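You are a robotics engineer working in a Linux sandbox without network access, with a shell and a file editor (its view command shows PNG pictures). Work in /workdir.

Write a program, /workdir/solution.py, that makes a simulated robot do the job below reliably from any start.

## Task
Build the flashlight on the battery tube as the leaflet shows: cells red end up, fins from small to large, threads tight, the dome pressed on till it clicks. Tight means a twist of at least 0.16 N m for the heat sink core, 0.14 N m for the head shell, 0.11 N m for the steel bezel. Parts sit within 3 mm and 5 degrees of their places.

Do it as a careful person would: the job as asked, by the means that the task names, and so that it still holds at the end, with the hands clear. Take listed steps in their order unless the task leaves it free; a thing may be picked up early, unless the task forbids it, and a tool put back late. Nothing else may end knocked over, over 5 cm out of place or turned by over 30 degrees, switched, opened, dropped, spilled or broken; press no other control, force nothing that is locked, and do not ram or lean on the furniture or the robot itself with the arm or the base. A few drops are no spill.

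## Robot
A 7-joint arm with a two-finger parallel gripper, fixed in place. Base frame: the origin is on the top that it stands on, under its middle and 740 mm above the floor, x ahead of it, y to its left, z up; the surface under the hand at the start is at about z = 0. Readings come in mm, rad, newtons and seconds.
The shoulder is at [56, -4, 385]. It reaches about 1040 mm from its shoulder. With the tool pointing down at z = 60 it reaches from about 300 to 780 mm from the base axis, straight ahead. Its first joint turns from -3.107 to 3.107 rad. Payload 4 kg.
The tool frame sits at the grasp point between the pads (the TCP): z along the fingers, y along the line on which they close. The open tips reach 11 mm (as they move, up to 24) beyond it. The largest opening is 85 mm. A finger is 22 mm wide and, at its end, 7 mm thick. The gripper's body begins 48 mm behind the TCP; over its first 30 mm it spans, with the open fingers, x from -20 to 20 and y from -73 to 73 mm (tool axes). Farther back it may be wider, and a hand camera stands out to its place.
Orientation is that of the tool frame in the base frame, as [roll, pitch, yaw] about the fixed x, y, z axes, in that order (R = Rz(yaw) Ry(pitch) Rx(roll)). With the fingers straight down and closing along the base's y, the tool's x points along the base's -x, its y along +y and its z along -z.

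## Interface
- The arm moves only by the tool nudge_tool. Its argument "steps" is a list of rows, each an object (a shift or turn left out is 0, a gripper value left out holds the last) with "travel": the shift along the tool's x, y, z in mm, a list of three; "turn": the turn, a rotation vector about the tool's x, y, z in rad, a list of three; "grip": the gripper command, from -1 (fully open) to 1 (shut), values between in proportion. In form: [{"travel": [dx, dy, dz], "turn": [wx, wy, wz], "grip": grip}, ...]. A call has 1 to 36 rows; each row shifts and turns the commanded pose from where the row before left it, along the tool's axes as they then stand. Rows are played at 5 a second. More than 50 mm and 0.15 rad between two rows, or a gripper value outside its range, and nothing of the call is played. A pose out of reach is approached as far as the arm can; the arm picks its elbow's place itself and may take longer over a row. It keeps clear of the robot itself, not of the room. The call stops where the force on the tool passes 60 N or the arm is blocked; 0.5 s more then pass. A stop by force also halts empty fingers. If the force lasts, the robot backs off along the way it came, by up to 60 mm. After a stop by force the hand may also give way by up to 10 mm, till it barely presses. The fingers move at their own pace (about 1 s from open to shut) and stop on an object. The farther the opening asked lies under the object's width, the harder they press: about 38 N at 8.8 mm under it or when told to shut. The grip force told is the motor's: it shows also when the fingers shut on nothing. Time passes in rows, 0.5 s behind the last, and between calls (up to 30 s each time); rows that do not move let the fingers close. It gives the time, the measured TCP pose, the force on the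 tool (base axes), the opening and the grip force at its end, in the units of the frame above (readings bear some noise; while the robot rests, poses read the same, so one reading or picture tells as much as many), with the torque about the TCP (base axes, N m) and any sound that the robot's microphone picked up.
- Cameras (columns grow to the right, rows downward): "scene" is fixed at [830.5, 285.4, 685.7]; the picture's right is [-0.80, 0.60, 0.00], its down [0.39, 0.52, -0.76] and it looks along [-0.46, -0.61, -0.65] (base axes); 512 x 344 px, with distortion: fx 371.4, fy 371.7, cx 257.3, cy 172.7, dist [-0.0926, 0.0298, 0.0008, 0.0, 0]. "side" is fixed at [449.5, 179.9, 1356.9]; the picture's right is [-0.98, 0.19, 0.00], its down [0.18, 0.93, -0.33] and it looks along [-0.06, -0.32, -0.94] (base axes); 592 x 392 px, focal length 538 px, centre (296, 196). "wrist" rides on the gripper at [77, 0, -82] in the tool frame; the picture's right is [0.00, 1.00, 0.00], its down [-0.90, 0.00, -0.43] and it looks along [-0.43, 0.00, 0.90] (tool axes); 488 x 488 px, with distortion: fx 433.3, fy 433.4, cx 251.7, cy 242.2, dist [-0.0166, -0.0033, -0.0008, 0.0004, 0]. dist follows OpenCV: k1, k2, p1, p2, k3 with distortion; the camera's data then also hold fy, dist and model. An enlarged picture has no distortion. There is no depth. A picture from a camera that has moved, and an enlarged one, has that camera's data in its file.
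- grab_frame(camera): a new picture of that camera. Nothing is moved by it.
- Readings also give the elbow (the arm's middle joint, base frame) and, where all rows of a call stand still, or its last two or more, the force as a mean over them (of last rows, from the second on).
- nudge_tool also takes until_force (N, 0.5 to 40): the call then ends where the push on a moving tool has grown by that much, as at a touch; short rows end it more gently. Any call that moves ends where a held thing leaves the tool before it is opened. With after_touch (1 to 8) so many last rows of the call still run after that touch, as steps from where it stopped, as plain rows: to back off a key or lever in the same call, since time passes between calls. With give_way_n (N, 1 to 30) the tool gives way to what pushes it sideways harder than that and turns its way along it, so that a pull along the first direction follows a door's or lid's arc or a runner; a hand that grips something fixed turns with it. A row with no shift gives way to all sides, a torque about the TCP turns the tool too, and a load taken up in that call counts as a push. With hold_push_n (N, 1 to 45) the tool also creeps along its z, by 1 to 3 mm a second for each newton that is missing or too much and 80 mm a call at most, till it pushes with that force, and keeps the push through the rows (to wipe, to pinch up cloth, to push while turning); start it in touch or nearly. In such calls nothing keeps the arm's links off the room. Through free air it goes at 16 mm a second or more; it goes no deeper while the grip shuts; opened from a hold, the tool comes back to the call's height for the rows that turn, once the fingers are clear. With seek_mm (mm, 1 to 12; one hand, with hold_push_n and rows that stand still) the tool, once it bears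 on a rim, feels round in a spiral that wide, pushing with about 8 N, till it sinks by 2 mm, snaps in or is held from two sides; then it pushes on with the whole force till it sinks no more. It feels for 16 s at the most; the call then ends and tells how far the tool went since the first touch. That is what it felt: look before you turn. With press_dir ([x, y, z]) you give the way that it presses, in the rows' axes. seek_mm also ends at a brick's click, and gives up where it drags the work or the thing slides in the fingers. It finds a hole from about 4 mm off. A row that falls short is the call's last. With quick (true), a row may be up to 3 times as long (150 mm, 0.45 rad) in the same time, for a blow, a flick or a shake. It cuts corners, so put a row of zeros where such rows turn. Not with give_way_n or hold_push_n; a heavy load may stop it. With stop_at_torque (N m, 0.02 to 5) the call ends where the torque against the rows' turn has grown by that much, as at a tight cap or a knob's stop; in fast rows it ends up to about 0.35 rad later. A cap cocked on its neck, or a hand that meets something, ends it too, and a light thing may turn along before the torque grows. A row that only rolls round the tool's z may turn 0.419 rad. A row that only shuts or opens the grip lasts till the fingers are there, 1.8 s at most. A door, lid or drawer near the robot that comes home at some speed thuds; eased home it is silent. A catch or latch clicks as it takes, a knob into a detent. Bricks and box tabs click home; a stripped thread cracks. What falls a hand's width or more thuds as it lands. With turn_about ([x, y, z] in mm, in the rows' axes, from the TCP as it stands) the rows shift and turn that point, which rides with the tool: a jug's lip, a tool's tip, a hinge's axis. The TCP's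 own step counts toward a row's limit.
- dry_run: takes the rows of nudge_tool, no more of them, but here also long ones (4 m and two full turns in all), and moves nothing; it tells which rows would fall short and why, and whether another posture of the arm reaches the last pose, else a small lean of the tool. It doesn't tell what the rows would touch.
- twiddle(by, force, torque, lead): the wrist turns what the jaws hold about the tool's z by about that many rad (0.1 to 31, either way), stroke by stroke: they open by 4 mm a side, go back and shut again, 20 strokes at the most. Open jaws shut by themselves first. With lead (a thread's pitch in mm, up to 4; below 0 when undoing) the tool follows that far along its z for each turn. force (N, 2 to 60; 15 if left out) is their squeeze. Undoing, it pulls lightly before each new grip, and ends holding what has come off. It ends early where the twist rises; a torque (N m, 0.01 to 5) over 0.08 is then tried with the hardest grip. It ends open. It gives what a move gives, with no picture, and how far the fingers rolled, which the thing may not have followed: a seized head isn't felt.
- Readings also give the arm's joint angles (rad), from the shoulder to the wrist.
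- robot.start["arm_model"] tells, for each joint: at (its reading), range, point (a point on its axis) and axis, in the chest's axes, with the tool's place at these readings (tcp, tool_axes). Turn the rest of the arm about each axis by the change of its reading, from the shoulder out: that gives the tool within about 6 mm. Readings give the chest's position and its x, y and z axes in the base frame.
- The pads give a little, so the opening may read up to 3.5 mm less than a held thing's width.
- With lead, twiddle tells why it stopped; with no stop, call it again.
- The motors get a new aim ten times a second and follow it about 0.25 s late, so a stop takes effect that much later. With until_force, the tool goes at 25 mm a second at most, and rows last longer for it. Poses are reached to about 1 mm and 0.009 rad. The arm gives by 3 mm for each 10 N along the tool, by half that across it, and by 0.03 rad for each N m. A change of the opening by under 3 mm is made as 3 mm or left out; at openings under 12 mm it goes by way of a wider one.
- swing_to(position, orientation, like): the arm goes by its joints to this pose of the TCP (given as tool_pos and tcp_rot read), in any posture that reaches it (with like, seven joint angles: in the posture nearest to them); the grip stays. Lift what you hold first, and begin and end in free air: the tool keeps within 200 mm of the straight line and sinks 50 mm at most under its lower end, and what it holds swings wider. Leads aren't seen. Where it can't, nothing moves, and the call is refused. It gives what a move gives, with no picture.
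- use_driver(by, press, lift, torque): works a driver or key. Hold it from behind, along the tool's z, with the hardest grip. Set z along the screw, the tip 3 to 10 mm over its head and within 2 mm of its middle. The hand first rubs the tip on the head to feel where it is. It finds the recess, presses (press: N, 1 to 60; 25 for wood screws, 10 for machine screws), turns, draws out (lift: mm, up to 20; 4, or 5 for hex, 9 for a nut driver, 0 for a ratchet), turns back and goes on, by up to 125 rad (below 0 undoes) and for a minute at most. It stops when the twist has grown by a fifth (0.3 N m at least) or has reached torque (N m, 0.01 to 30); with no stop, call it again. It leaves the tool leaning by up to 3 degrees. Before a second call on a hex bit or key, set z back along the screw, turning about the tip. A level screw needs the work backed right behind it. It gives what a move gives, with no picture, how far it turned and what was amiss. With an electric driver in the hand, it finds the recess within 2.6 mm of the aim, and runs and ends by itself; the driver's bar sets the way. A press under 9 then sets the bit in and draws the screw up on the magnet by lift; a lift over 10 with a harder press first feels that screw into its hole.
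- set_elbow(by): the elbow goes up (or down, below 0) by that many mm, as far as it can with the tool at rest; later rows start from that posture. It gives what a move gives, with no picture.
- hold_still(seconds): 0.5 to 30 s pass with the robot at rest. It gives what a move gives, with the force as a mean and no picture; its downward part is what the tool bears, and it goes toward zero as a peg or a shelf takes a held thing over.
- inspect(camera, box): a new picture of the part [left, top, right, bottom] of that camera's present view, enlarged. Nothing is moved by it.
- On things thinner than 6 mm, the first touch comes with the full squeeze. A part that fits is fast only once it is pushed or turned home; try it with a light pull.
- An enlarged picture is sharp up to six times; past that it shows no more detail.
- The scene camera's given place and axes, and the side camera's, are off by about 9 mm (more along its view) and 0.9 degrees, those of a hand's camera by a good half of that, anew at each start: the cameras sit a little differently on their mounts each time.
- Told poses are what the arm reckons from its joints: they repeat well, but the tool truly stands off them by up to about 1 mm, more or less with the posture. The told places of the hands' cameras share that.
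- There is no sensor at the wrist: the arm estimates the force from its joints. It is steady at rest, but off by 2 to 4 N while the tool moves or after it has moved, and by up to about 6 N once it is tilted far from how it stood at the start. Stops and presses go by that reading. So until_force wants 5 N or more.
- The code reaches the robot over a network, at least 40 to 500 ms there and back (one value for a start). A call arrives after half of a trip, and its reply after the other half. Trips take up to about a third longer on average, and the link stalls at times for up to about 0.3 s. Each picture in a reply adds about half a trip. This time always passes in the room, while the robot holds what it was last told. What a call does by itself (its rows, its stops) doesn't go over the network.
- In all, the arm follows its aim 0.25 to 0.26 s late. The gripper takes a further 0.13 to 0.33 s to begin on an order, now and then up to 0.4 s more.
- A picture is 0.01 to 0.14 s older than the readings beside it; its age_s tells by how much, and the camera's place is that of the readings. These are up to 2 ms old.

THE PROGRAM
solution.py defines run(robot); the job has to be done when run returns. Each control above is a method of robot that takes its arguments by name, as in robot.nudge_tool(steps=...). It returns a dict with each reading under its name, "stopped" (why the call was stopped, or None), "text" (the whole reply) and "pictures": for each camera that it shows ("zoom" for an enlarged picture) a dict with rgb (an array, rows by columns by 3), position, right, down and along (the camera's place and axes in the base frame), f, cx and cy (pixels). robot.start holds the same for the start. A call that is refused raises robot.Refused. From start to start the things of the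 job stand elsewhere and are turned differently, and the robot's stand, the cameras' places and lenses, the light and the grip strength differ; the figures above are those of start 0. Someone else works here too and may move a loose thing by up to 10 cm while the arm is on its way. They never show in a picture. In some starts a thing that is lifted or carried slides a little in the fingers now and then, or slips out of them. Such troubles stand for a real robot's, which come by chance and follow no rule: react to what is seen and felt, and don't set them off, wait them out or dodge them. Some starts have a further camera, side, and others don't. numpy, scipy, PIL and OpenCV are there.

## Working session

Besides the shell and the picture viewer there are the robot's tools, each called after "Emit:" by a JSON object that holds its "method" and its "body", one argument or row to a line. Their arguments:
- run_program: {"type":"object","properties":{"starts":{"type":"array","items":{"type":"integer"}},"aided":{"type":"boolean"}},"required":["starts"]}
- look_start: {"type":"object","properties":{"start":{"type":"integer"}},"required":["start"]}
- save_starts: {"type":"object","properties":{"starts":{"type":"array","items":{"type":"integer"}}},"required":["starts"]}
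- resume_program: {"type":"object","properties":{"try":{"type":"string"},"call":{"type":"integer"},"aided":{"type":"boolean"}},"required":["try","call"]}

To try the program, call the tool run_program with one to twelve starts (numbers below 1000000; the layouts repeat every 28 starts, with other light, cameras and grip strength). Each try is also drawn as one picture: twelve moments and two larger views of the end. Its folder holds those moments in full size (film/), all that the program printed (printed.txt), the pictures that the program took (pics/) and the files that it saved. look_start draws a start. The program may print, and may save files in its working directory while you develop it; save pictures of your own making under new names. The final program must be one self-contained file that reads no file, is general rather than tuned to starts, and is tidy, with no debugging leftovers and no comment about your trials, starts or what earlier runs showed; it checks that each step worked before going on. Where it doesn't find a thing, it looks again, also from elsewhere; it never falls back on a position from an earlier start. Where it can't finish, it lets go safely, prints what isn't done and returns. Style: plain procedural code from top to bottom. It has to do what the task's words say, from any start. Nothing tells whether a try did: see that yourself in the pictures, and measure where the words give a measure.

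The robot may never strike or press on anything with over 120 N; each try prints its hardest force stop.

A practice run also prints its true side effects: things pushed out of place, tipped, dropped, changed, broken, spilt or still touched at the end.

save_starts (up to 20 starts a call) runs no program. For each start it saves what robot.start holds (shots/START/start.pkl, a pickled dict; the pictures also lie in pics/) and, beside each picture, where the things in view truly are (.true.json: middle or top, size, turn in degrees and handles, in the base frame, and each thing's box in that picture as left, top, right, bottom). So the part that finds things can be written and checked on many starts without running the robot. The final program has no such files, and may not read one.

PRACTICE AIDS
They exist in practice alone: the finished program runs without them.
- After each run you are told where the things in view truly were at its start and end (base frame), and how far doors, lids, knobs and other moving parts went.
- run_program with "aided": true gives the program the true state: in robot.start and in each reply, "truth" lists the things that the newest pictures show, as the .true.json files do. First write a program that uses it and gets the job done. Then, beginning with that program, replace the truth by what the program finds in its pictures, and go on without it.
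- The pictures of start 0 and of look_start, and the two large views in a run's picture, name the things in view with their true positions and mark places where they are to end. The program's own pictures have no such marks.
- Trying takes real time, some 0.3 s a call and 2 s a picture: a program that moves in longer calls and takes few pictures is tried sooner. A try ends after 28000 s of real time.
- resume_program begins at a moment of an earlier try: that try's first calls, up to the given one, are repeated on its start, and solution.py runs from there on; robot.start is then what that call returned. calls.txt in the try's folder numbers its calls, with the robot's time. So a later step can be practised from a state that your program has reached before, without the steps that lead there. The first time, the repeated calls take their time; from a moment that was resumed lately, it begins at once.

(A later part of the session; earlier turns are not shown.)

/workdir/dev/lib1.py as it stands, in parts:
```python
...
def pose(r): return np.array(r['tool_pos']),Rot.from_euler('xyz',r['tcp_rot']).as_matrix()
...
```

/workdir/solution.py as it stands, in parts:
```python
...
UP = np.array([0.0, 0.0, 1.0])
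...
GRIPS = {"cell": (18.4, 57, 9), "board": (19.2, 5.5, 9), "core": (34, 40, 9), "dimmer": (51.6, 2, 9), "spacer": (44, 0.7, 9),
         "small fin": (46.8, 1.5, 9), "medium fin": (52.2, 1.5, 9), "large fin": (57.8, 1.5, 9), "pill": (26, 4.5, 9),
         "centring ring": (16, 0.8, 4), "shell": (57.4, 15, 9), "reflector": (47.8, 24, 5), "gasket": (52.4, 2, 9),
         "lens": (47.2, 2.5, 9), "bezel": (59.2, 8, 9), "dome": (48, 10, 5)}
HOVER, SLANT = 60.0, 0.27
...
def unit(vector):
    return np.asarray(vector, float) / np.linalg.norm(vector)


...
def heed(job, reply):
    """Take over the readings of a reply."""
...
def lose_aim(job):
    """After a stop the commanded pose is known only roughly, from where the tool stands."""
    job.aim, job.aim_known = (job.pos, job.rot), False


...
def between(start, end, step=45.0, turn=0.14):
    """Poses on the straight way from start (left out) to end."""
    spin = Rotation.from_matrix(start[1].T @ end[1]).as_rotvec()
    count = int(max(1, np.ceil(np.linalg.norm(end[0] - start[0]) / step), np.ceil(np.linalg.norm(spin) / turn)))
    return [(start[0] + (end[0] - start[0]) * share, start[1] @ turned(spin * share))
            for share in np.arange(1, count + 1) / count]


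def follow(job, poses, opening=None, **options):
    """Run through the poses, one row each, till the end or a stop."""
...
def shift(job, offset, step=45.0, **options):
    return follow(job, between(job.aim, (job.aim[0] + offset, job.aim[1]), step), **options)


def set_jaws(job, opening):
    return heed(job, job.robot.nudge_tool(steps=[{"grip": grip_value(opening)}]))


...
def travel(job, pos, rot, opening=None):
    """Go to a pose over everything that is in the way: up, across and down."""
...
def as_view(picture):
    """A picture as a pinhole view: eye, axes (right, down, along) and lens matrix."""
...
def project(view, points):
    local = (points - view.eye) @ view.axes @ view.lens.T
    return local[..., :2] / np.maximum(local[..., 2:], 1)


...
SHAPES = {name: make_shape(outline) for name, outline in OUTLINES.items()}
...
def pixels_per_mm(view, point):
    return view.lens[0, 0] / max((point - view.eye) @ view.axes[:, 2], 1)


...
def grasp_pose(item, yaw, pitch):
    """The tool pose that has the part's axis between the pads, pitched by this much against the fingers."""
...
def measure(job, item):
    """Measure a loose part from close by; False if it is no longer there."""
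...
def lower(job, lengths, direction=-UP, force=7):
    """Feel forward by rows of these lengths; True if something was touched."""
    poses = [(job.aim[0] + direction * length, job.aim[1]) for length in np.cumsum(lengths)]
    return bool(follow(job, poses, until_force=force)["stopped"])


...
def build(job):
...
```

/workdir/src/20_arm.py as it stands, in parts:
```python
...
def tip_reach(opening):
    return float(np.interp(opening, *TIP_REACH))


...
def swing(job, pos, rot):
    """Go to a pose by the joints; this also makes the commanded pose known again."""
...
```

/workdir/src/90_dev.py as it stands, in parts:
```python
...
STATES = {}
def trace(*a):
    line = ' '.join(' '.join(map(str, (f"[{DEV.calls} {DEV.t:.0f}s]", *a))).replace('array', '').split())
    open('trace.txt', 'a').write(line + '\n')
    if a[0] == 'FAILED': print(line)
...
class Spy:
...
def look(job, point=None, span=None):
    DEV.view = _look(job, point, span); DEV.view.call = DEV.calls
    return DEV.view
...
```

View /workdir/start0/pics/000_scene.png

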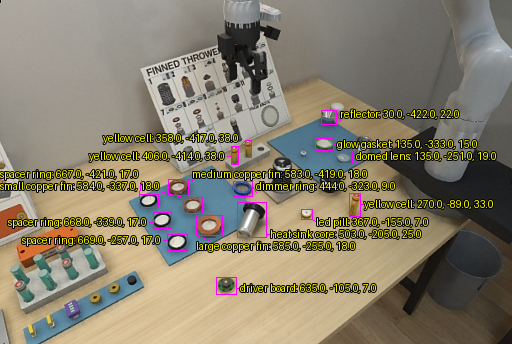

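```bash
cd /workdir && grep -E '^(35[89]|36[0-8]|39[5-9]|40[0-3]|43[2-9]|440) ' runs/018_start14/log.txt | cut -c1-300; ls runs/018_start14/pics | sed -n 1,400p | grep -v json | tr '\n' ' ' | cut -c1-3000; grep -n -i -B1 -A3 gasket runs/018_start14/printed.txt | head -30
```

```text
358 inspect {'camera': 'wrist', 'box': [146, 132, 353, 339]} | time=None tool_pos=None force=None ft_torque=None gripper_width=None stopped=None
359 nudge_tool {'steps': 1} | time=890.0 tool_pos=[184.9, -232.4, 78.5] force=[-0.4, -1.2, 2.0] ft_torque=[0.14, -0.02, 0.15] gripper_width=70.8 stopped=None
360 nudge_tool {'steps': 10, 'until_force': 8} | time=892.8 tool_pos=[185.2, -232.6, 36.4] force=[1.7, -2.2, 1.4] ft_torque=[0.19, 0.13, 0.14] gripper_width=70.8 stopped=None
361 nudge_tool {'steps': 3, 'until_force': 8} | time=894.2 tool_pos=[185.0, -233.1, 34.2] force=[2.2, -2.2, 1.6] ft_torque=[0.23, 0.19, 0.15] gripper_width=70.8 stopped=None
362 nudge_tool {'steps': 1} | time=896.5 tool_pos=[185.0, -233.1, 34.4] force=[2.1, -2.2, 1.9] ft_torque=[0.22, 0.18, 0.14] gripper_width=52.0 stopped=None
363 nudge_tool {'steps': 7} | time=898.0 tool_pos=[184.7, -232.8, 48.0] force=[0.9, -1.6, 1.1] ft_torque=[0.15, -0.03, -0.04] gripper_width=41.6 stopped=stopped in row 4: the held thing left the tool; the commanded pose is now the measured one
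364 nudge_tool {'steps': 1} | time=899.0 tool_pos=[184.7, -233.0, 78.5] force=[0.8, -1.5, 1.1] ft_torque=[0.06, 0.03, 0.04] gripper_width=44.4 stopped=None
365 swing_to {} | time=903.1 tool_pos=[400.5, -172.8, 322.5] force=[1.3, -3.0, 1.2] ft_torque=[0.31, 0.11, -0.01] gripper_width=44.4 stopped=None
366 nudge_tool {'steps': 2} | time=904.4 tool_pos=[400.5, -173.5, 231.7] force=[0.6, -1.1, 1.0] ft_torque=[0.04, 0.15, 0.05] gripper_width=44.4 stopped=None
367 nudge_tool {'steps': 1} | time=906.0 tool_pos=[400.6, -173.5, 232.2] force=[0.6, -0.9, 1.1] ft_torque=[0.0, 0.14, 0.04] gripper_width=85.2 stopped=None
368 swing_to {} | time=910.7 tool_pos=[333.1, -142.3, 322.7] force=[0.6, -1.5, 1.7] ft_torque=[0.24, 0.13, -0.06] gripper_width=85.2 stopped=None
395 inspect {'camera': 'wrist', 'box': [145, 134, 353, 342]} | time=None tool_pos=None force=None ft_torque=None gripper_width=None stopped=None
396 nudge_tool {'steps': 1} | time=959.7 tool_pos=[184.3, -232.5, 78.8] force=[-1.1, -0.7, -0.8] ft_torque=[0.12, -0.18, 0.19] gripper_width=70.4 stopped=None
397 nudge_tool {'steps': 10, 'until_force': 8} | time=962.5 tool_pos=[184.7, -233.0, 36.4] force=[-0.2, -2.9, 1.0] ft_torque=[0.34, 0.03, 0.09] gripper_width=70.4 stopped=None
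398 nudge_tool {'steps': 3, 'until_force': 8} | time=963.9 tool_pos=[185.4, -231.7, 33.8] force=[-0.3, -2.6, 1.2] ft_torque=[0.33, 0.0, 0.09] gripper_width=70.4 stopped=None
399 nudge_tool {'steps': 1} | time=966.0 tool_pos=[185.3, -231.6, 33.9] force=[-0.3, -2.7, 1.5] ft_torque=[0.34, 0.01, 0.09] gripper_width=52.0 stopped=None
400 nudge_tool {'steps': 7} | time=967.3 tool_pos=[184.8, -231.9, 43.8] force=[-1.3, -1.5, 0.3] ft_torque=[0.17, -0.34, 0.0] gripper_width=41.6 stopped=stopped in row 4: the held thing left the tool; the commanded pose is now the measured one
401 nudge_tool {'steps': 2} | time=968.6 tool_pos=[185.2, -232.0, 104.5] force=[-1.6, -2.3, 2.1] ft_torque=[0.23, -0.14, 0.05] gripper_width=44.4 stopped=None
402 swing_to {} | time=972.1 tool_pos=[399.9, -172.7, 291.7] force=[0.0, -0.6, 0.0] ft_torque=[0.05, -0.07, 0.13] gripper_width=44.4 stopped=None
403 nudge_tool {'steps': 2} | time=973.3 tool_pos=[399.1, -172.7, 231.4] force=[0.2, -2.1, 0.9] ft_torque=[0.29, 0.08, 0.15] gripper_width=44.4 stopped=None
432 inspect {'camera': 'wrist', 'box': [147, 144, 352, 349]} | time=None tool_pos=None force=None ft_torque=None gripper_width=None stopped=None
433 nudge_tool {'steps': 2} | time=1029.4 tool_pos=[195.6, -235.6, 78.3] force=[-0.2, -0.8, 1.6] ft_torque=[0.12, -0.05, 0.06] gripper_width=70.8 stopped=None
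434 nudge_tool {'steps': 10, 'until_force': 8} | time=1032.2 tool_pos=[191.6, -231.7, 37.1] force=[1.0, 0.8, 0.3] ft_torque=[-0.05, 0.1, 0.04] gripper_width=71.2 stopped=None
435 nudge_tool {'steps': 3, 'until_force': 8} | time=1033.6 tool_pos=[190.3, -232.2, 33.3] force=[0.8, 0.7, 2.3] ft_torque=[0.03, 0.11, 0.07] gripper_width=71.2 stopped=None
436 nudge_tool {'steps': 1} | time=1035.8 tool_pos=[190.4, -232.1, 33.5] force=[0.8, 0.7, 2.4] ft_torque=[0.02, 0.12, 0.08] gripper_width=52.4 stopped=None
437 nudge_tool {'steps': 7} | time=1037.6 tool_pos=[190.5, -232.0, 49.7] force=[0.6, -0.7, 1.0] ft_torque=[0.24, 0.01, -0.01] gripper_width=41.2 stopped=stopped in row 5: the held thing left the tool; the commanded pose is now the measured one
438 nudge_tool {'steps': 1} | time=1038.8 tool_pos=[190.9, -232.3, 80.1] force=[-0.4, -1.7, 1.8] ft_torque=[0.24, -0.13, -0.06] gripper_width=44.4 stopped=None
439 swing_to {} | time=1042.9 tool_pos=[401.2, -173.3, 290.5] force=[0.6, -1.6, 0.4] ft_torque=[0.19, -0.01, -0.08] gripper_width=44.4 stopped=None
440 nudge_tool {'steps': 2} | time=1044.1 tool_pos=[400.8, -173.6, 230.3] force=[-1.6, -1.2, 1.4] ft_torque=[0.06, -0.21, 0.23] gripper_width=44.4 stopped=None
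000_scene.png 000_side.png 000_wrist.png 003_zoom.png 006_zoom.png 009_zoom.png 012_zoom.png 015_zoom.png 018_zoom.png 021_zoom.png 027_zoom.png 032_zoom.png 037_zoom.png 041_zoom.png 043_zoom.png 047_zoom.png 049_zoom.png 052_zoom.png 054_zoom.png 057_zoom.png 059_zoom.png 062_zoom.png 064_zoom.png 068_zoom.png 070_zoom.png 073_zoom.png 075_zoom.png 077_zoom.png 081_zoom.png 090_zoom.png 100_zoom.png 103_zoom.png 112_zoom.png 118_zoom.png 122_zoom.png 131_zoom.png 141_zoom.png 145_zoom.png 155_zoom.png 165_zoom.png 168_zoom.png 177_zoom.png 186_zoom.png 190_zoom.png 199_zoom.png 204_zoom.png 207_zoom.png 216_zoom.png 222_zoom.png 226_zoom.png 235_zoom.png 240_zoom.png 244_zoom.png 253_zoom.png 258_zoom.png 261_zoom.png 270_zoom.png 275_zoom.png 277_zoom.png 286_zoom.png 291_zoom.png 294_zoom.png 303_zoom.png 308_zoom.png 312_zoom.png 321_zoom.png 326_zoom.png 330_zoom.png 339_zoom.png 344_zoom.png 348_zoom.png 356_zoom.png 364_zoom.png 372_zoom.png 380_zoom.png 383_zoom.png 392_zoom.png 397_zoom.png 401_zoom.png 413_zoom.png 415_zoom.png 417_zoom.png 419_zoom.png 421_zoom.png 423_zoom.png 425_zoom.png 427_zoom.png 429_zoom.png 431_zoom.png 433_zoom.png 436_zoom.png 440_zoom.png 451_zoom.png 453_zoom.png 455_zoom.png 457_zoom.png 459_zoom.png 461_zoom.png 463_zoom.png 465_zoom.png 468_zoom.png 470_zoom.png 473_zoom.png 475_zoom.png 478_zoom.png 489_zoom.png 491_zoom.png 493_zoom.png 496_zoom.png 498_zoom.png 500_zoom.png 502_zoom.png 504_zoom.png 506_zoom.png 508_zoom.png 511_zoom.png 513_zoom.png 516_zoom.png 528_zoom.png 533_zoom.png 542_zoom.png 551_zoom.png 555_zoom.png 564_zoom.png 571_zoom.png 576_zoom.png 585_zoom.png 602_zoom.png 
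```

```bash
cd /workdir && ls -la runs/018_start14/state_00.bin && cat > dev/build.sh <<'E'
#!/bin/bash
# build.sh [experiment.py [RUN:K ...]]
cd /workdir && cat src/[0-9]*.py > solution.py
if [ -n "$1" ]; then
  exp=$1; shift
  for s in "$@"; do echo "STATES['$s'] = '$(base64 -w0 runs/${s%:*}/state_$(printf %02d ${s#*:}).bin)'" >> solution.py; done
  [ "$exp" != "-" ] && cat $exp >> solution.py
fi
PYTHONDONTWRITEBYTECODE=1 python3 -c "import solution" && wc -l solution.py
E
cat >> src/90_dev.py <<'E'
def restore(robot, key=None):
    spy = Spy(robot)
    states = {k: pickle.loads(zlib.decompress(base64.b64decode(s))) for k, s in STATES.items()}
    _, _, state = states[key or list(states)[0]]
    job = SimpleNamespace(robot=spy, **state)
    job.camera = as_view(robot.start['pictures']['wrist'])
    for item in job.loose + job.built: item.shape = SHAPES[item.shape]
    heed(job, robot.start); lose_aim(job)
    return job
def snap(job, tag, point, span, camera='scene'):
    p = job.robot.start['pictures'][camera]; v = as_view(p); c = project(v, point); h = max(span / 2 * pixels_per_mm(v, point), 25)
    rgb = job.robot.inspect(camera=camera, box=[int(c[0] - h), int(c[1] - h), int(c[0] + h), int(c[1] + h)])['pictures']['zoom']['rgb']
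    cv2.imwrite(f'x_{tag}.png', rgb[..., ::-1])
def wsnap(job, tag, point, span):
    cv2.imwrite(f'x_{tag}.png', look(job, point, span).rgb[..., ::-1])
E
mkdir -p exp && cat > exp/gasket.py <<'E'
def run(robot):
    job = restore(robot)
    try:
        item = [i for i in job.loose if i.name == 'gasket'][0]
        for k, (height, squeeze) in enumerate([(2, 9), (4, 9), (0, 9), (2, 3)]):
            GRIPS['gasket'] = (52.4, height, squeeze)
            pos, rot = grasp_pose(item, 2.88, 0)
            travel(job, pos + HOVER * UP, rot, 70)
            trace('measure', measure(job, item), item.pose)
            pos, rot = grasp_pose(item, 2.88, 0)
            follow(job, between(job.aim, (pos + 20 * UP, rot)))
            lower(job, [3] * 6); miss = pos - job.pos
            lower(job, [np.linalg.norm(miss) / 3] * 3, unit(miss), 8)
            r = job.robot.hold_still(seconds=1); trace('open', r['force'])
            r = set_jaws(job, 52.4 - squeeze); trace('closed', job.pos - pos, job.opening, r['grip_force'], r['force'])
            wsnap(job, f'{k}_00', item.pose[0], 80)
            for step in range(1, 8):
                r = follow(job, [(job.aim[0] + 1.5 * UP, job.aim[1])] * 3)
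                trace(step, job.pos - pos, job.opening, r['grip_force'], r['force'], r['stopped'])
                wsnap(job, f'{k}_{step:02d}', item.pose[0], 80)
                if r['stopped']: break
            else:
                lower(job, [1] * 11)
            set_jaws(job, 70); shift(job, 60 * UP)
    except Exception:
        trace('FAILED', traceback.format_exc()[-400:])
E
dev/build.sh exp/gasket.py 018_start14:0
```

```text
-rw-r--r-- 1 agent agent 51369 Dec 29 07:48 runs/018_start14/state_00.bin
1447 solution.py
```

Emit:
{"method": "run_program", "body": {
  "starts": [14]
}}

```text
start 14: the program ran to its end; ended at 101 s after 74 calls; force stops 1, the hardest at 60 N; side effects: none; picture: runs/019_start14/film.png
truly, at the start (base frame, mm): yellow cell middle [433.0, -271.0, 33.0], turned 2.0 degrees; yellow cell middle [403.0, -330.0, 38.0], turned -143.0 degrees; yellow cell middle [348.0, -248.0, 33.0], turned 25.0 degrees; driver board middle [367.0, -89.0, 7.0], turned -137.0 degrees; dimmer ring middle [551.0, -258.0, 11.0], turned -172.0 degrees; spacer ring middle [706.0, -154.0, 17.0], turned -172.0 degrees; small copper fin middle [634.0, -246.0, 18.0], turned -172.0 degrees; spacer ring middle [717.0, -235.0, 17.0], turned -172.0 degrees; medium copper fin middle [645.0, -328.0, 18.0], turned -172.0 degrees; spacer ring middle [729.0, -316.0, 17.0], turned -172.0 degrees; large copper fin middle [622.0, -165.0, 18.0], turned -172.0 degrees; led pill middle [352.0, -11.0, 7.0], turned -2.0 degrees; reflector middle [-42.0, -231.0, 16.0], turned 125.0 degrees; glow gasket middle [185.0, -233.0, 15.0], turned -180.0 degrees; domed lens middle [185.0, -151.0, 19.0], turned -180.0 degrees; heat sink core middle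 [562.0, -339.0, 42.0], turned -172.0 degrees
truly, at the end (base frame, mm): yellow cell middle [433.0, -271.0, 33.0], turned 2.0 degrees; yellow cell middle [403.0, -330.0, 38.0], turned -143.0 degrees; yellow cell middle [348.0, -248.0, 33.0], turned 25.0 degrees; driver board middle [367.0, -89.0, 7.0], turned -137.0 degrees; dimmer ring middle [551.0, -258.0, 11.0], turned -172.0 degrees; spacer ring middle [706.0, -154.0, 17.0], turned -172.0 degrees; small copper fin middle [634.0, -246.0, 18.0], turned -172.0 degrees; spacer ring middle [717.0, -235.0, 17.0], turned -172.0 degrees; medium copper fin middle [645.0, -328.0, 18.0], turned -172.0 degrees; spacer ring middle [729.0, -316.0, 17.0], turned -172.0 degrees; large copper fin middle [622.0, -165.0, 18.0], turned -172.0 degrees; led pill middle [352.0, -11.0, 7.0], turned -2.0 degrees; centring ring middle [272.0, -232.0, 17.0], turned 179.0 degrees; reflector middle [-42.0, -231.0, 16.0], turned 125.0 degrees; glow gasket middle [145.0, -240.0, 32.0], turned -152.0 degrees; domed lens middle [193.0, -148.0, 19.0], turned 180.0 degrees
```

```bash
cd /workdir && cat runs/019_start14/trace.txt; ls runs/019_start14; cat > dev/xs.py <<'E'
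import sys,glob,cv2,numpy as np
size=int(sys.argv[1]); fs=[f for p in sys.argv[2:] for f in sorted(glob.glob('/workdir/runs/'+p))]
T=[]
for f in fs:
    im=cv2.resize(cv2.imread(f),(size,size),interpolation=cv2.INTER_AREA); cv2.putText(im,f.split('/')[-1][:-4],(3,14),0,0.5,(0,255,255),1,cv2.LINE_AA); T.append(im)
cols=1500//size; T+=[np.zeros_like(T[0])]*(-len(T)%cols if len(T)>cols else 0)
cv2.imwrite('/workdir/dev/a.png',np.vstack([np.hstack(T[i:i+cols]) for i in range(0,len(T),cols)]))
E
dev/py dev/xs.py 300 '019_start14/x_*.png'
```

```text
[3 9s] measure True (([ 184.8 , -232.97, 11. ]), ([0., 0., 1.]))
[7 16s] open [-0.5, -0.6, 2.6]
[8 18s] closed [ 0.6 -0.03 -0.32] 52.0 39.7 [-0.6, -0.7, 2.1]
[10 20s] 1 [ 0.3 -0.13 1.38] 52.0 40.2 [-0.4, -0.4, 1.4] None
[12 22s] ! nudge_tool stopped in row 3: the force on the tool passed its limit at 60 N (the readings are from after the stop); the commanded pose is now the measured one [] [-0.9, -3.3, 9.2]
[12 22s] 2 [ 0. -1.23 4.48] 42.0 2.1 [-0.9, -3.3, 9.2] stopped in row 3: the force on the tool passed its limit at 60 N (the readings are from after the stop); the commanded pose is now the measured one
[17 26s] measure True (([ 184.72, -234.23, 11.23]), ([-0.09, -0.09, 0.99]))
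[21 35s] open [1.0, -1.0, -0.2]
[22 37s] closed [-0.18 0.02 0.15] 52.4 40.0 [1.4, -0.7, 0.2]
[24 39s] 1 [0.12 0.12 1.35] 52.4 40.7 [1.6, -1.4, -0.8] None
[26 41s] 2 [0.22 0.12 3.45] 51.6 35.4 [1.6, -1.4, -0.6] None
[28 44s] 3 [0.22 0.12 4.15] 48.8 19.8 [1.9, -1.3, -1.1] None
[30 46s] ! nudge_tool stopped in row 3: the held thing left the tool; the commanded pose is now the measured one [] [0.9, 0.1, 0.4]
[30 46s] 4 [ 0.42 -3.08 8.45] 44.0 0.0 [0.9, 0.1, 0.4] stopped in row 3: the held thing left the tool; the commanded pose is now the measured one
[35 51s] measure True (([ 184.01, -232.63, 11.48]), ([-0.12, -0.05, 0.99]))
[39 58s] open [0.9, -0.5, -0.1]
[40 61s] closed [-0.04 0.46 0.86] 52.0 39.4 [0.6, -0.5, 0.0]
[42 62s] 1 [ 0.06 -0.04 1.56] 52.0 39.7 [0.3, -0.6, -0.8] None
[44 64s] 2 [-0.04 0.26 3.16] 52.0 39.6 [0.6, -0.8, -1.6] None
[46 66s] ! nudge_tool stopped in row 3: the held thing left the tool; the commanded pose is now the measured one [] [0.4, -2.7, -0.7]
[46 66s] 3 [-0.24 -0.04 4.76] 41.2 0.7 [0.4, -2.7, -0.7] stopped in row 3: the held thing left the tool; the commanded pose is now the measured one
[51 71s] measure False (([ 184.01, -232.63, 11.48]), ([-0.12, -0.05, 0.99]))
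[55 79s] open [-1.6, -1.3, 2.6]
[56 81s] closed [0.3 0.25 0.08] 49.2 0.0 [-1.6, -1.2, 2.6]
[58 83s] 1 [0. 0.45 1.48] 49.2 0.1 [-2.0, -0.8, 2.6] None
[60 84s] 2 [-0.2 0.45 2.78] 49.2 0.0 [-1.7, -0.7, 2.2] None
[62 86s] 3 [-0.3 0.55 4.18] 49.2 0.1 [-1.2, -0.9, 2.3] None
[64 88s] 4 [-0.1 0.35 6.28] 49.2 0.1 [-1.2, -0.7, 1.8] None
[66 90s] 5 [-0.3 0.25 7.38] 49.2 0.0 [-0.4, -0.5, 1.6] None
[68 92s] 6 [-0.3 0.35 9.08] 49.2 0.0 [0.2, -0.3, 1.6] None
[70 94s] 7 [-0.3 0.25 10.28] 49.2 0.0 [0.4, -0.2, 1.7] None
calls.txt
film
film.png
fit_0003.pkl
fit_0017.pkl
fit_0035.pkl
fit_0051.pkl
pics
printed.txt
solution.py
trace.txt
x_0_00.png
x_0_01.png
x_0_02.png
x_1_00.png
x_1_01.png
x_1_02.png
x_1_03.png
x_1_04.png
x_2_00.png
x_2_01.png
x_2_02.png
x_2_03.png
x_3_00.png
x_3_01.png
x_3_02.png
x_3_03.png
x_3_04.png
x_3_05.png
x_3_06.png
x_3_07.png
```

View /workdir/dev/a.png

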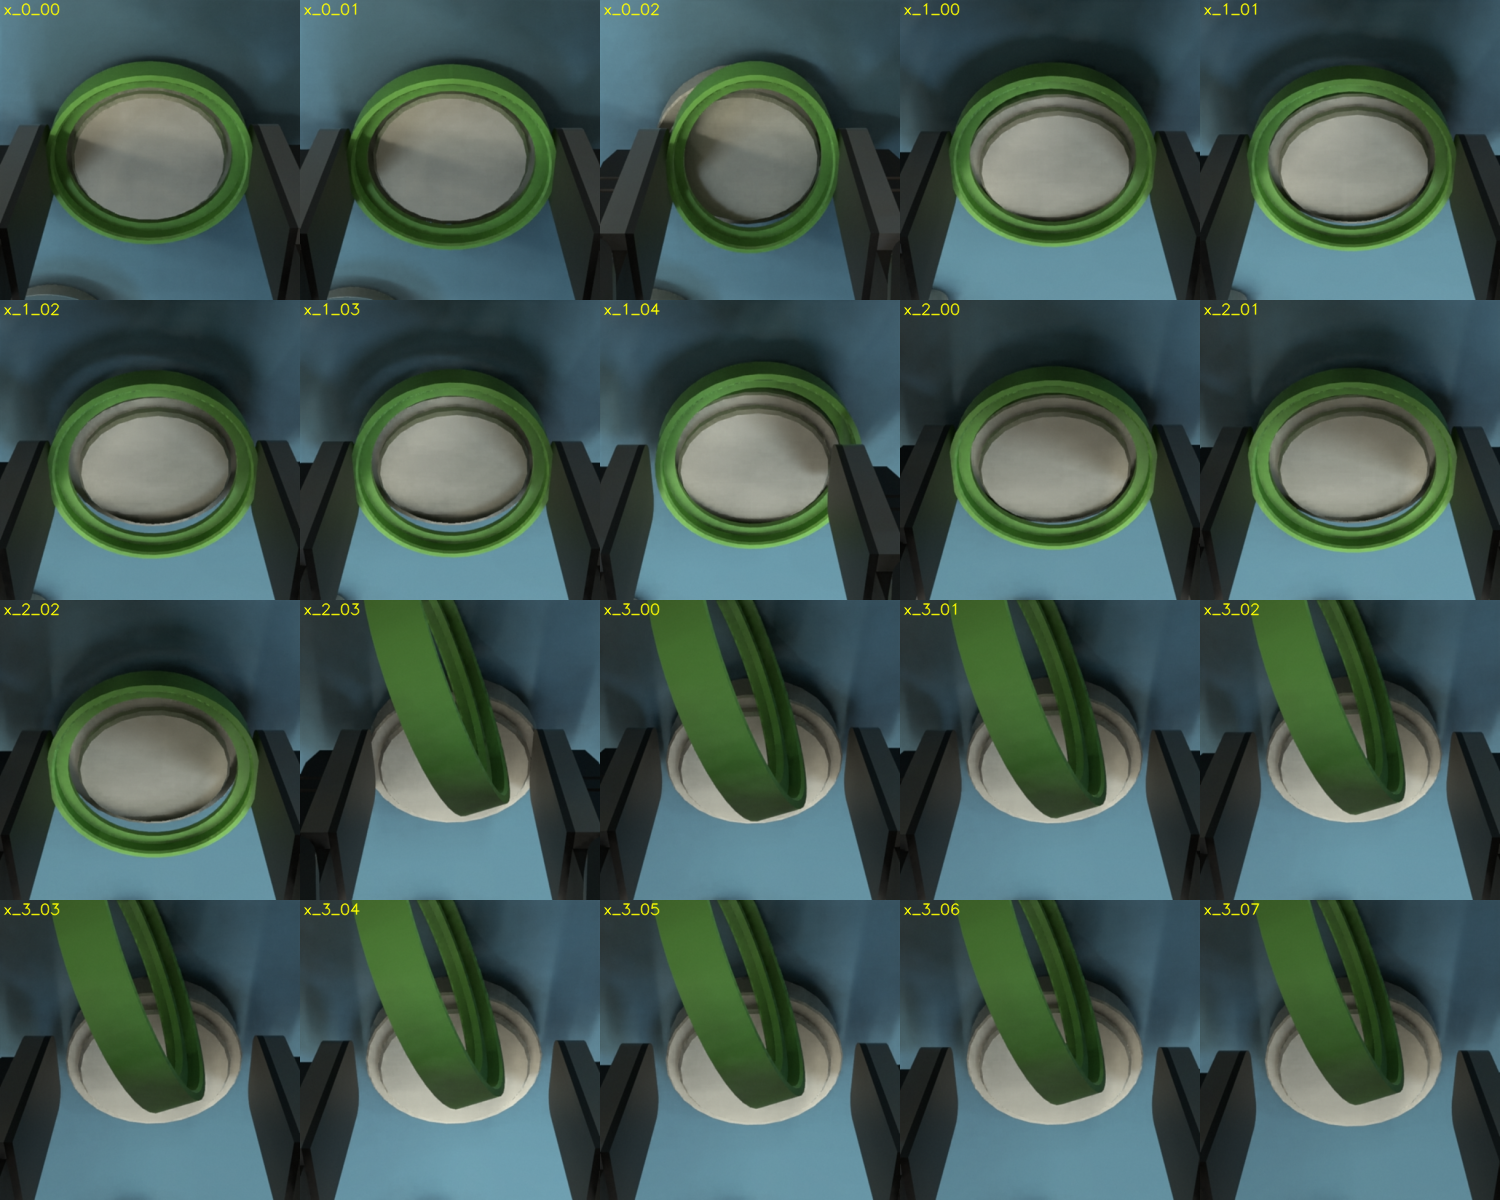

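```bash
cd /workdir && cat > exp/gasket.py <<'E'
def run(robot):
    job = restore(robot)
    try:
        item = [i for i in job.loose if i.name == 'gasket'][0]
        for k, (height, squeeze) in enumerate([(1, 0.8), (1, 1.5), (1, 2.2), (1, 3)]):
            GRIPS['gasket'] = (52.4, height, squeeze)
            pos, rot = grasp_pose(item, 2.88, 0)
            travel(job, pos + HOVER * UP, rot, 70)
            trace('measure', measure(job, item), item.pose)
            pos, rot = grasp_pose(item, 2.88, 0)
            follow(job, between(job.aim, (pos + 20 * UP, rot)))
            lower(job, [3] * 6); miss = pos - job.pos
            lower(job, [np.linalg.norm(miss) / 3] * 3, unit(miss), 8)
            r = set_jaws(job, 52.4 - squeeze); trace('closed', job.pos - pos, job.opening, r['grip_force'], r['force'])
            for step in range(1, 6):
                r = follow(job, [(job.aim[0] + (2 if step < 5 else 10) * UP, job.aim[1])] * 3)
                trace(step, job.pos - pos, job.opening, r['grip_force'], r['force'], r['stopped'])
                wsnap(job, f'{k}_{step:02d}', item.pose[0], 90)
                if r['stopped']: break
            else:
                r = job.robot.hold_still(seconds=5); trace(r['gripper_width'], r['grip_force'])
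                lower(job, [2] * 4 + [1] * 9)
            set_jaws(job, 70); shift(job, 60 * UP)
    except Exception:
        trace('FAILED', traceback.format_exc()[-400:])
E
dev/build.sh exp/gasket.py 018_start14:0
```

```text
1446 solution.py
```

Emit:
{"method": "run_program", "body": {
  "starts": [14]
}}

```text
start 14: the program ran to its end; ended at 100 s after 69 calls; force stops 0; side effects: none; picture: runs/020_start14/film.png
truly, at the start (base frame, mm): yellow cell middle [433.0, -271.0, 33.0], turned 2.0 degrees; yellow cell middle [403.0, -330.0, 38.0], turned -143.0 degrees; yellow cell middle [348.0, -248.0, 33.0], turned 25.0 degrees; driver board middle [367.0, -89.0, 7.0], turned -137.0 degrees; dimmer ring middle [551.0, -258.0, 11.0], turned -172.0 degrees; spacer ring middle [706.0, -154.0, 17.0], turned -172.0 degrees; small copper fin middle [634.0, -246.0, 18.0], turned -172.0 degrees; spacer ring middle [717.0, -235.0, 17.0], turned -172.0 degrees; medium copper fin middle [645.0, -328.0, 18.0], turned -172.0 degrees; spacer ring middle [729.0, -316.0, 17.0], turned -172.0 degrees; large copper fin middle [622.0, -165.0, 18.0], turned -172.0 degrees; led pill middle [352.0, -11.0, 7.0], turned -2.0 degrees; reflector middle [-42.0, -231.0, 16.0], turned 125.0 degrees; glow gasket middle [185.0, -233.0, 15.0], turned -180.0 degrees; domed lens middle [185.0, -151.0, 19.0], turned -180.0 degrees; heat sink core middle [562.0, -339.0, 42.0], turned -172.0 degrees
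truly, at the end (base frame, mm): yellow cell middle [433.0, -271.0, 33.0], turned 2.0 degrees; yellow cell middle [403.0, -330.0, 38.0], turned -143.0 degrees; yellow cell middle [348.0, -248.0, 33.0], turned 25.0 degrees; driver board middle [367.0, -89.0, 7.0], turned -137.0 degrees; dimmer ring middle [551.0, -258.0, 11.0], turned -172.0 degrees; spacer ring middle [706.0, -154.0, 17.0], turned -172.0 degrees; small copper fin middle [634.0, -246.0, 18.0], turned -172.0 degrees; spacer ring middle [717.0, -235.0, 17.0], turned -172.0 degrees; medium copper fin middle [645.0, -328.0, 18.0], turned -172.0 degrees; spacer ring middle [729.0, -316.0, 17.0], turned -172.0 degrees; large copper fin middle [622.0, -165.0, 18.0], turned -172.0 degrees; led pill middle [352.0, -11.0, 7.0], turned -2.0 degrees; centring ring middle [269.0, -233.0, 17.0], turned -180.0 degrees; reflector middle [-42.0, -231.0, 16.0], turned 125.0 degrees; glow gasket middle [189.0, -232.0, 15.0], turned 177.0 degrees; domed lens middle [185.0, -151.0, 19.0], turned -180.0 degrees
```

```bash
cd /workdir && cat runs/020_start14/trace.txt; dev/py dev/xs.py 300 '020_start14/x_*.png'
```

```text
[3 9s] measure True (([ 184.84, -233.02, 11. ]), ([0., 0., 1.]))
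[7 16s] closed [ 0.36 0.12 -0.32] 52.0 2.5 [-0.2, -1.4, 3.0]
[8 17s] 1 [-0.14 0.02 2.18] 52.0 2.3 [0.2, -1.9, 2.9] None
[10 19s] 2 [ 0.06 -0.08 4.38] 52.0 2.5 [-0.1, -1.3, 2.7] None
[12 21s] 3 [-0.04 0.02 6.08] 51.1 0.2 [0.9, -1.3, 2.7] None
[14 22s] 4 [-0.04 0.22 7.98] 51.1 0.1 [0.6, -1.9, 3.3] None
[16 24s] 5 [ 0.06 0.22 18.38] 51.1 0.1 [-0.5, -2.1, 3.0] None
[18 31s] 51.1 0.0
[23 38s] measure True (([ 184.83, -232.77, 11. ]), ([0., 0., 1.]))
[27 44s] closed [0.27 0.97 0.68] 52.0 1.9 [-0.5, -2.0, 2.0]
[28 46s] 1 [0.37 0.97 2.58] 52.0 1.7 [-1.0, -1.8, 2.0] None
[30 48s] 2 [0.27 0.77 4.58] 52.0 2.4 [-1.3, -1.8, 1.7] None
[32 49s] 3 [0.57 0.47 6.88] 51.1 0.1 [-1.4, -1.9, 1.8] None
[34 51s] 4 [0.47 0.77 8.78] 51.1 0.2 [-1.0, -1.7, 1.7] None
[36 53s] 5 [ 0.27 0.77 18.78] 51.1 0.0 [-0.3, -1.9, 1.0] None
[38 59s] 51.1 0.0
[43 66s] measure True (([ 185.52, -232.76, 11. ]), ([0., 0., 1.]))
[47 73s] closed [-0.32 -0.14 0.38] 52.0 4.5 [-1.5, -2.1, 1.7]
[48 75s] 1 [-0.12 -0.04 2.48] 52.0 3.6 [-1.3, -2.1, 1.6] None
[50 77s] 2 [-0.12 -0.14 4.48] 52.0 6.2 [-1.0, -2.8, 1.3] None
[52 79s] ! nudge_tool stopped in row 3: the held thing left the tool; the commanded pose is now the measured one [] [-0.7, -1.7, 1.2]
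[52 79s] 3 [-0.02 -0.14 6.78] 50.0 0.0 [-0.7, -1.7, 1.2] stopped in row 3: the held thing left the tool; the commanded pose is now the measured one
[57 83s] measure True (([ 185.54, -233.07, 11. ]), ([0., 0., 1.]))
[61 90s] closed [-0.14 -0.23 -0.02] 52.0 7.1 [1.0, -2.5, 1.1]
[62 92s] 1 [-0.14 -0.13 1.98] 52.0 9.9 [0.9, -2.7, 1.1] None
[64 94s] 2 [0.36 0.17 4.28] 52.0 9.5 [0.9, -2.0, 2.2] None
[66 97s] ! nudge_tool stopped in row 3: the held thing left the tool; the commanded pose is now the measured one [] [0.8, -1.5, 1.1]
[66 97s] 3 [-1.44 -0.93 7.48] 49.6 0.0 [0.8, -1.5, 1.1] stopped in row 3: the held thing left the tool; the commanded pose is now the measured one
```

View /workdir/dev/a.png

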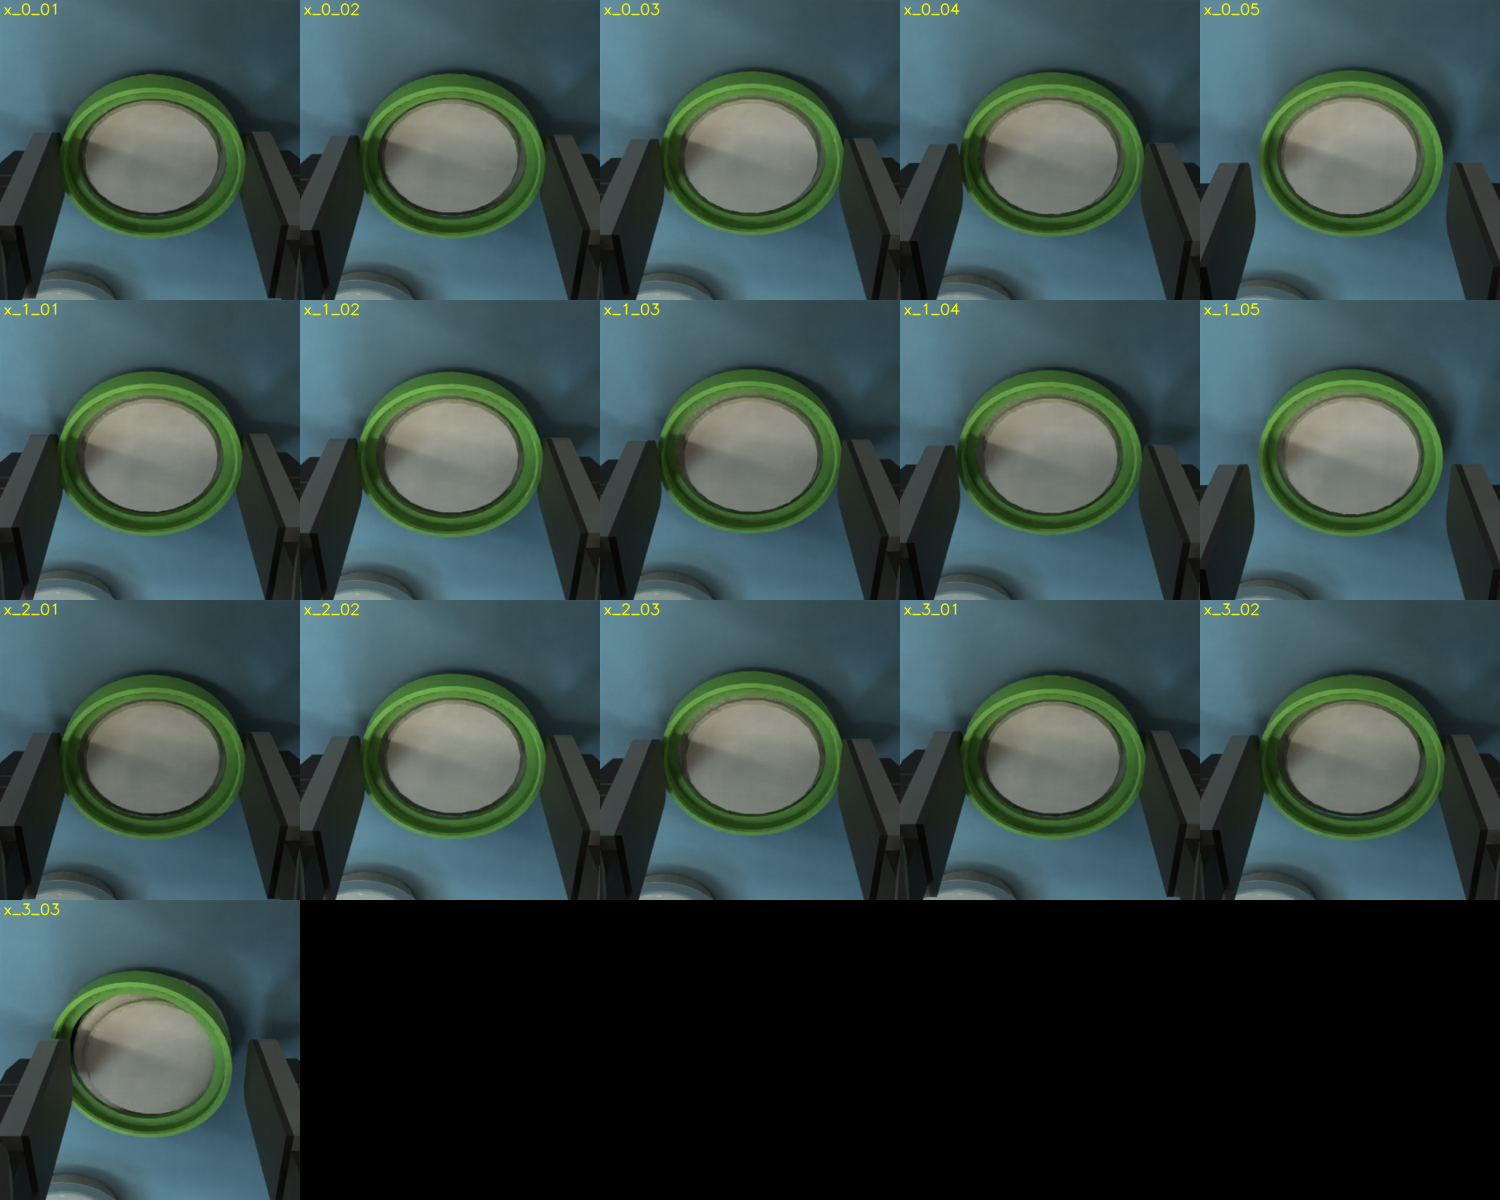

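```bash
cd /workdir && cat > exp/gasket.py <<'E'
def run(robot):
    job = restore(robot)
    try:
        item = [i for i in job.loose if i.name == 'gasket'][0]
        pos, rot = grasp_pose(item, 2.88, 0)
        travel(job, pos + HOVER * UP, rot, 70)
        trace('measure', measure(job, item), item.pose)
        c = item.pose[0] * [1, 1, 0]
        set_jaws(job, 0)
        for spot in (c, c + rot[:, 1] * 45):
            follow(job, between(job.aim, (spot + (24 + 30) * UP, rot)))
            lower(job, [1] * 5 + [0.5] * 45, force=5)
            r = heed(job, job.robot.hold_still(seconds=1)); trace('touch', job.pos[2] - tip_reach(0), r['force'])
            shift(job, 25 * UP)
        for k, (z, squeeze) in enumerate([(17.5, 0), (17.0, 2)]):
            set_jaws(job, 14)
            pos = c + rot[:, 1] * 24 + (z + 24.2) * UP
            swing(job, pos + 25 * UP, rot)
            follow(job, between(job.aim, (pos + 10 * UP, rot)))
            lower(job, [2] * 4); miss = pos - job.pos
            lower(job, [np.linalg.norm(miss) / 3] * 3, unit(miss), 8)
            wsnap(job, f'{k}_00', item.pose[0], 90)
            r = set_jaws(job, squeeze); trace('closed', job.pos - pos, job.opening, r['grip_force'], r['force'])
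            for step in range(1, 5):
                r = follow(job, [(job.aim[0] + (3 if step < 4 else 20) * UP, job.aim[1])] * 3)
                trace(step, job.pos - pos, job.opening, r['grip_force'], r['force'], r['stopped'])
                wsnap(job, f'{k}_{step:02d}', item.pose[0] + job.pos - pos, 90)
                if r['stopped']: break
            else:
                r = job.robot.hold_still(seconds=5); trace(r['gripper_width'], r['grip_force'])
                lower(job, [2] * 10 + [1] * 9)
            set_jaws(job, 14); shift(job, 40 * UP)
    except Exception:
        trace('FAILED', traceback.format_exc()[-400:])
E
dev/build.sh exp/gasket.py 018_start14:0
```

```text
1455 solution.py
```

Emit:
{"method": "run_program", "body": {
  "starts": [14]
}}

```text
start 14: the program ran to its end; ended at 79 s after 43 calls; force stops 0; side effects: none; picture: runs/021_start14/film.png
truly, at the start (base frame, mm): yellow cell middle [433.0, -271.0, 33.0], turned 2.0 degrees; yellow cell middle [403.0, -330.0, 38.0], turned -143.0 degrees; yellow cell middle [348.0, -248.0, 33.0], turned 25.0 degrees; driver board middle [367.0, -89.0, 7.0], turned -137.0 degrees; dimmer ring middle [551.0, -258.0, 11.0], turned -172.0 degrees; spacer ring middle [706.0, -154.0, 17.0], turned -172.0 degrees; small copper fin middle [634.0, -246.0, 18.0], turned -172.0 degrees; spacer ring middle [717.0, -235.0, 17.0], turned -172.0 degrees; medium copper fin middle [645.0, -328.0, 18.0], turned -172.0 degrees; spacer ring middle [729.0, -316.0, 17.0], turned -172.0 degrees; large copper fin middle [622.0, -165.0, 18.0], turned -172.0 degrees; led pill middle [352.0, -11.0, 7.0], turned -2.0 degrees; reflector middle [-42.0, -231.0, 16.0], turned 125.0 degrees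; glow gasket middle [185.0, -233.0, 15.0], turned -180.0 degrees; domed lens middle [185.0, -151.0, 19.0], turned -180.0 degrees; heat sink core middle [562.0, -339.0, 42.0], turned -172.0 degrees
truly, at the end (base frame, mm): yellow cell middle [433.0, -271.0, 33.0], turned 2.0 degrees; yellow cell middle [403.0, -330.0, 38.0], turned -143.0 degrees; yellow cell middle [348.0, -248.0, 33.0], turned 25.0 degrees; driver board middle [367.0, -89.0, 7.0], turned -137.0 degrees; dimmer ring middle [551.0, -258.0, 11.0], turned -172.0 degrees; spacer ring middle [706.0, -154.0, 17.0], turned -172.0 degrees; small copper fin middle [634.0, -246.0, 18.0], turned -172.0 degrees; spacer ring middle [717.0, -235.0, 17.0], turned -172.0 degrees; medium copper fin middle [645.0, -328.0, 18.0], turned -172.0 degrees; spacer ring middle [729.0, -316.0, 17.0], turned -172.0 degrees; large copper fin middle [622.0, -165.0, 18.0], turned -172.0 degrees; led pill middle [352.0, -11.0, 7.0], turned -2.0 degrees; reflector middle [-42.0, -231.0, 16.0], turned 125.0 degrees; glow gasket middle [183.0, -235.0, 15.0], turned 179.0 degrees; domed lens middle [185.0, -151.0, 19.0], turned -180.0 degrees; heat sink core middle [562.0, -339.0, 42.0], turned -172.0 degrees
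```

```bash
cd /workdir && cat runs/021_start14/trace.txt; dev/py dev/xs.py 300 '021_start14/x_*.png'
```

```text
[3 9s] measure True (([ 184.86, -233.05, 11. ]), ([0., 0., 1.]))
[7 21s] touch 16.400000000000002 [0.2, -2.0, 2.4]
[12 36s] touch 6.199999999999999 [-1.2, -2.7, 0.9]
[20 46s] closed [-0.55 0.42 0.6 ] 0.0 31.1 [-0.7, -1.2, 3.3]
[21 48s] ! nudge_tool stopped in row 3: the held thing left the tool; the commanded pose is now the measured one [] [-0.1, -0.9, 1.3]
[21 48s] 1 [-0.25 0.52 2.5 ] 0.0 32.5 [-0.1, -0.9, 1.3] stopped in row 3: the held thing left the tool; the commanded pose is now the measured one
[31 59s] ! nudge_tool stopped in row 1: the held thing left the tool; the commanded pose is now the measured one [] [-0.1, -0.9, 0.4]
[31 59s] closed [ 0.15 -0.38 0. ] 2.0 0.1 [-0.1, -0.9, 0.4]
[32 60s] 1 [ 0.05 -0.18 3. ] 2.0 0.1 [-0.1, -0.6, -1.2] None
[34 62s] 2 [-0.25 -0.08 5.4 ] 2.0 0.0 [-0.1, -0.8, -1.3] None
[36 64s] 3 [-0.15 -0.08 8.7 ] 2.0 0.1 [0.2, -0.3, -0.8] None
[38 66s] 4 [ 0.15 0.22 28.7 ] 2.0 0.0 [1.6, -1.4, -0.8] None
[40 72s] 2.0 0.1
```

View /workdir/dev/a.png

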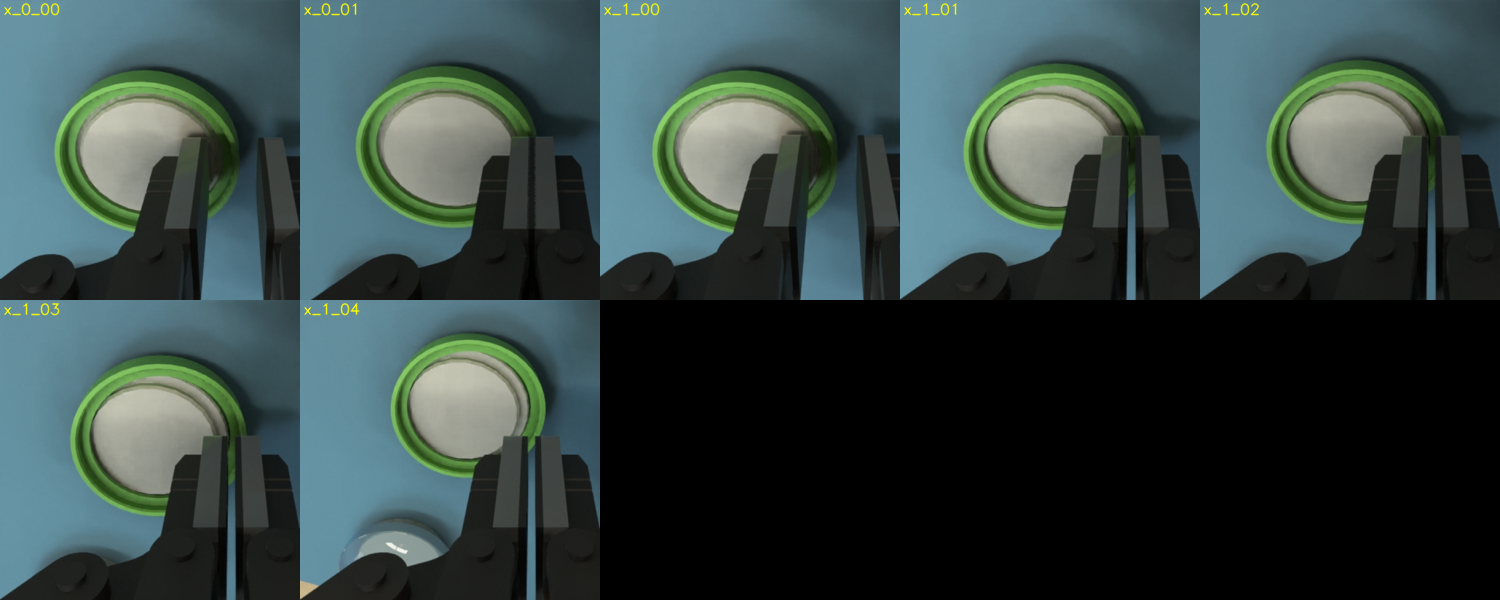

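```bash
cd /workdir && cat > exp/gasket.py <<'E'
def run(robot):
    job = restore(robot)
    try:
        item = [i for i in job.loose if i.name == 'gasket'][0]
        for k, (height, squeeze) in enumerate([(-4, 1.5), (-4, 3), (-4, 4.5), (-4, 7)]):
            GRIPS['gasket'] = (52.4, height, squeeze)
            pos, rot = grasp_pose(item, 2.88, 0)
            travel(job, pos + HOVER * UP, rot, 70)
            trace('measure', measure(job, item), item.pose)
            item.pose = (item.pose[0] * [1, 1, 0] + 11 * UP, UP)
            pos, rot = grasp_pose(item, 2.88, 0)
            follow(job, between(job.aim, (pos + 20 * UP, rot)))
            lower(job, [3] * 6); miss = pos - job.pos
            lower(job, [np.linalg.norm(miss) / 3] * 3, unit(miss), 8)
            r = set_jaws(job, 52.4 - squeeze); trace('closed', job.pos - pos, job.opening, r['grip_force'], r['force'])
            wsnap(job, f'{k}_00', item.pose[0], 90)
            for step in range(1, 3):
                r = follow(job, [(job.aim[0] + 30 * UP, job.aim[1])] * 3)
                trace(step, job.pos - pos, job.opening, r['grip_force'], r['force'], r['stopped'])
                wsnap(job, f'{k}_{step:02d}', item.pose[0] + job.pos - pos, 90)
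                if r['stopped']: break
            else:
                r = job.robot.hold_still(seconds=5); trace(r['gripper_width'], r['grip_force'])
                lower(job, [5] * 10 + [1] * 8)
                wsnap(job, f'{k}_03', item.pose[0], 90)
            set_jaws(job, 70); shift(job, 60 * UP)
    except Exception:
        trace('FAILED', traceback.format_exc()[-400:])
E
dev/build.sh exp/gasket.py 018_start14:0
```

```text
1449 solution.py
```

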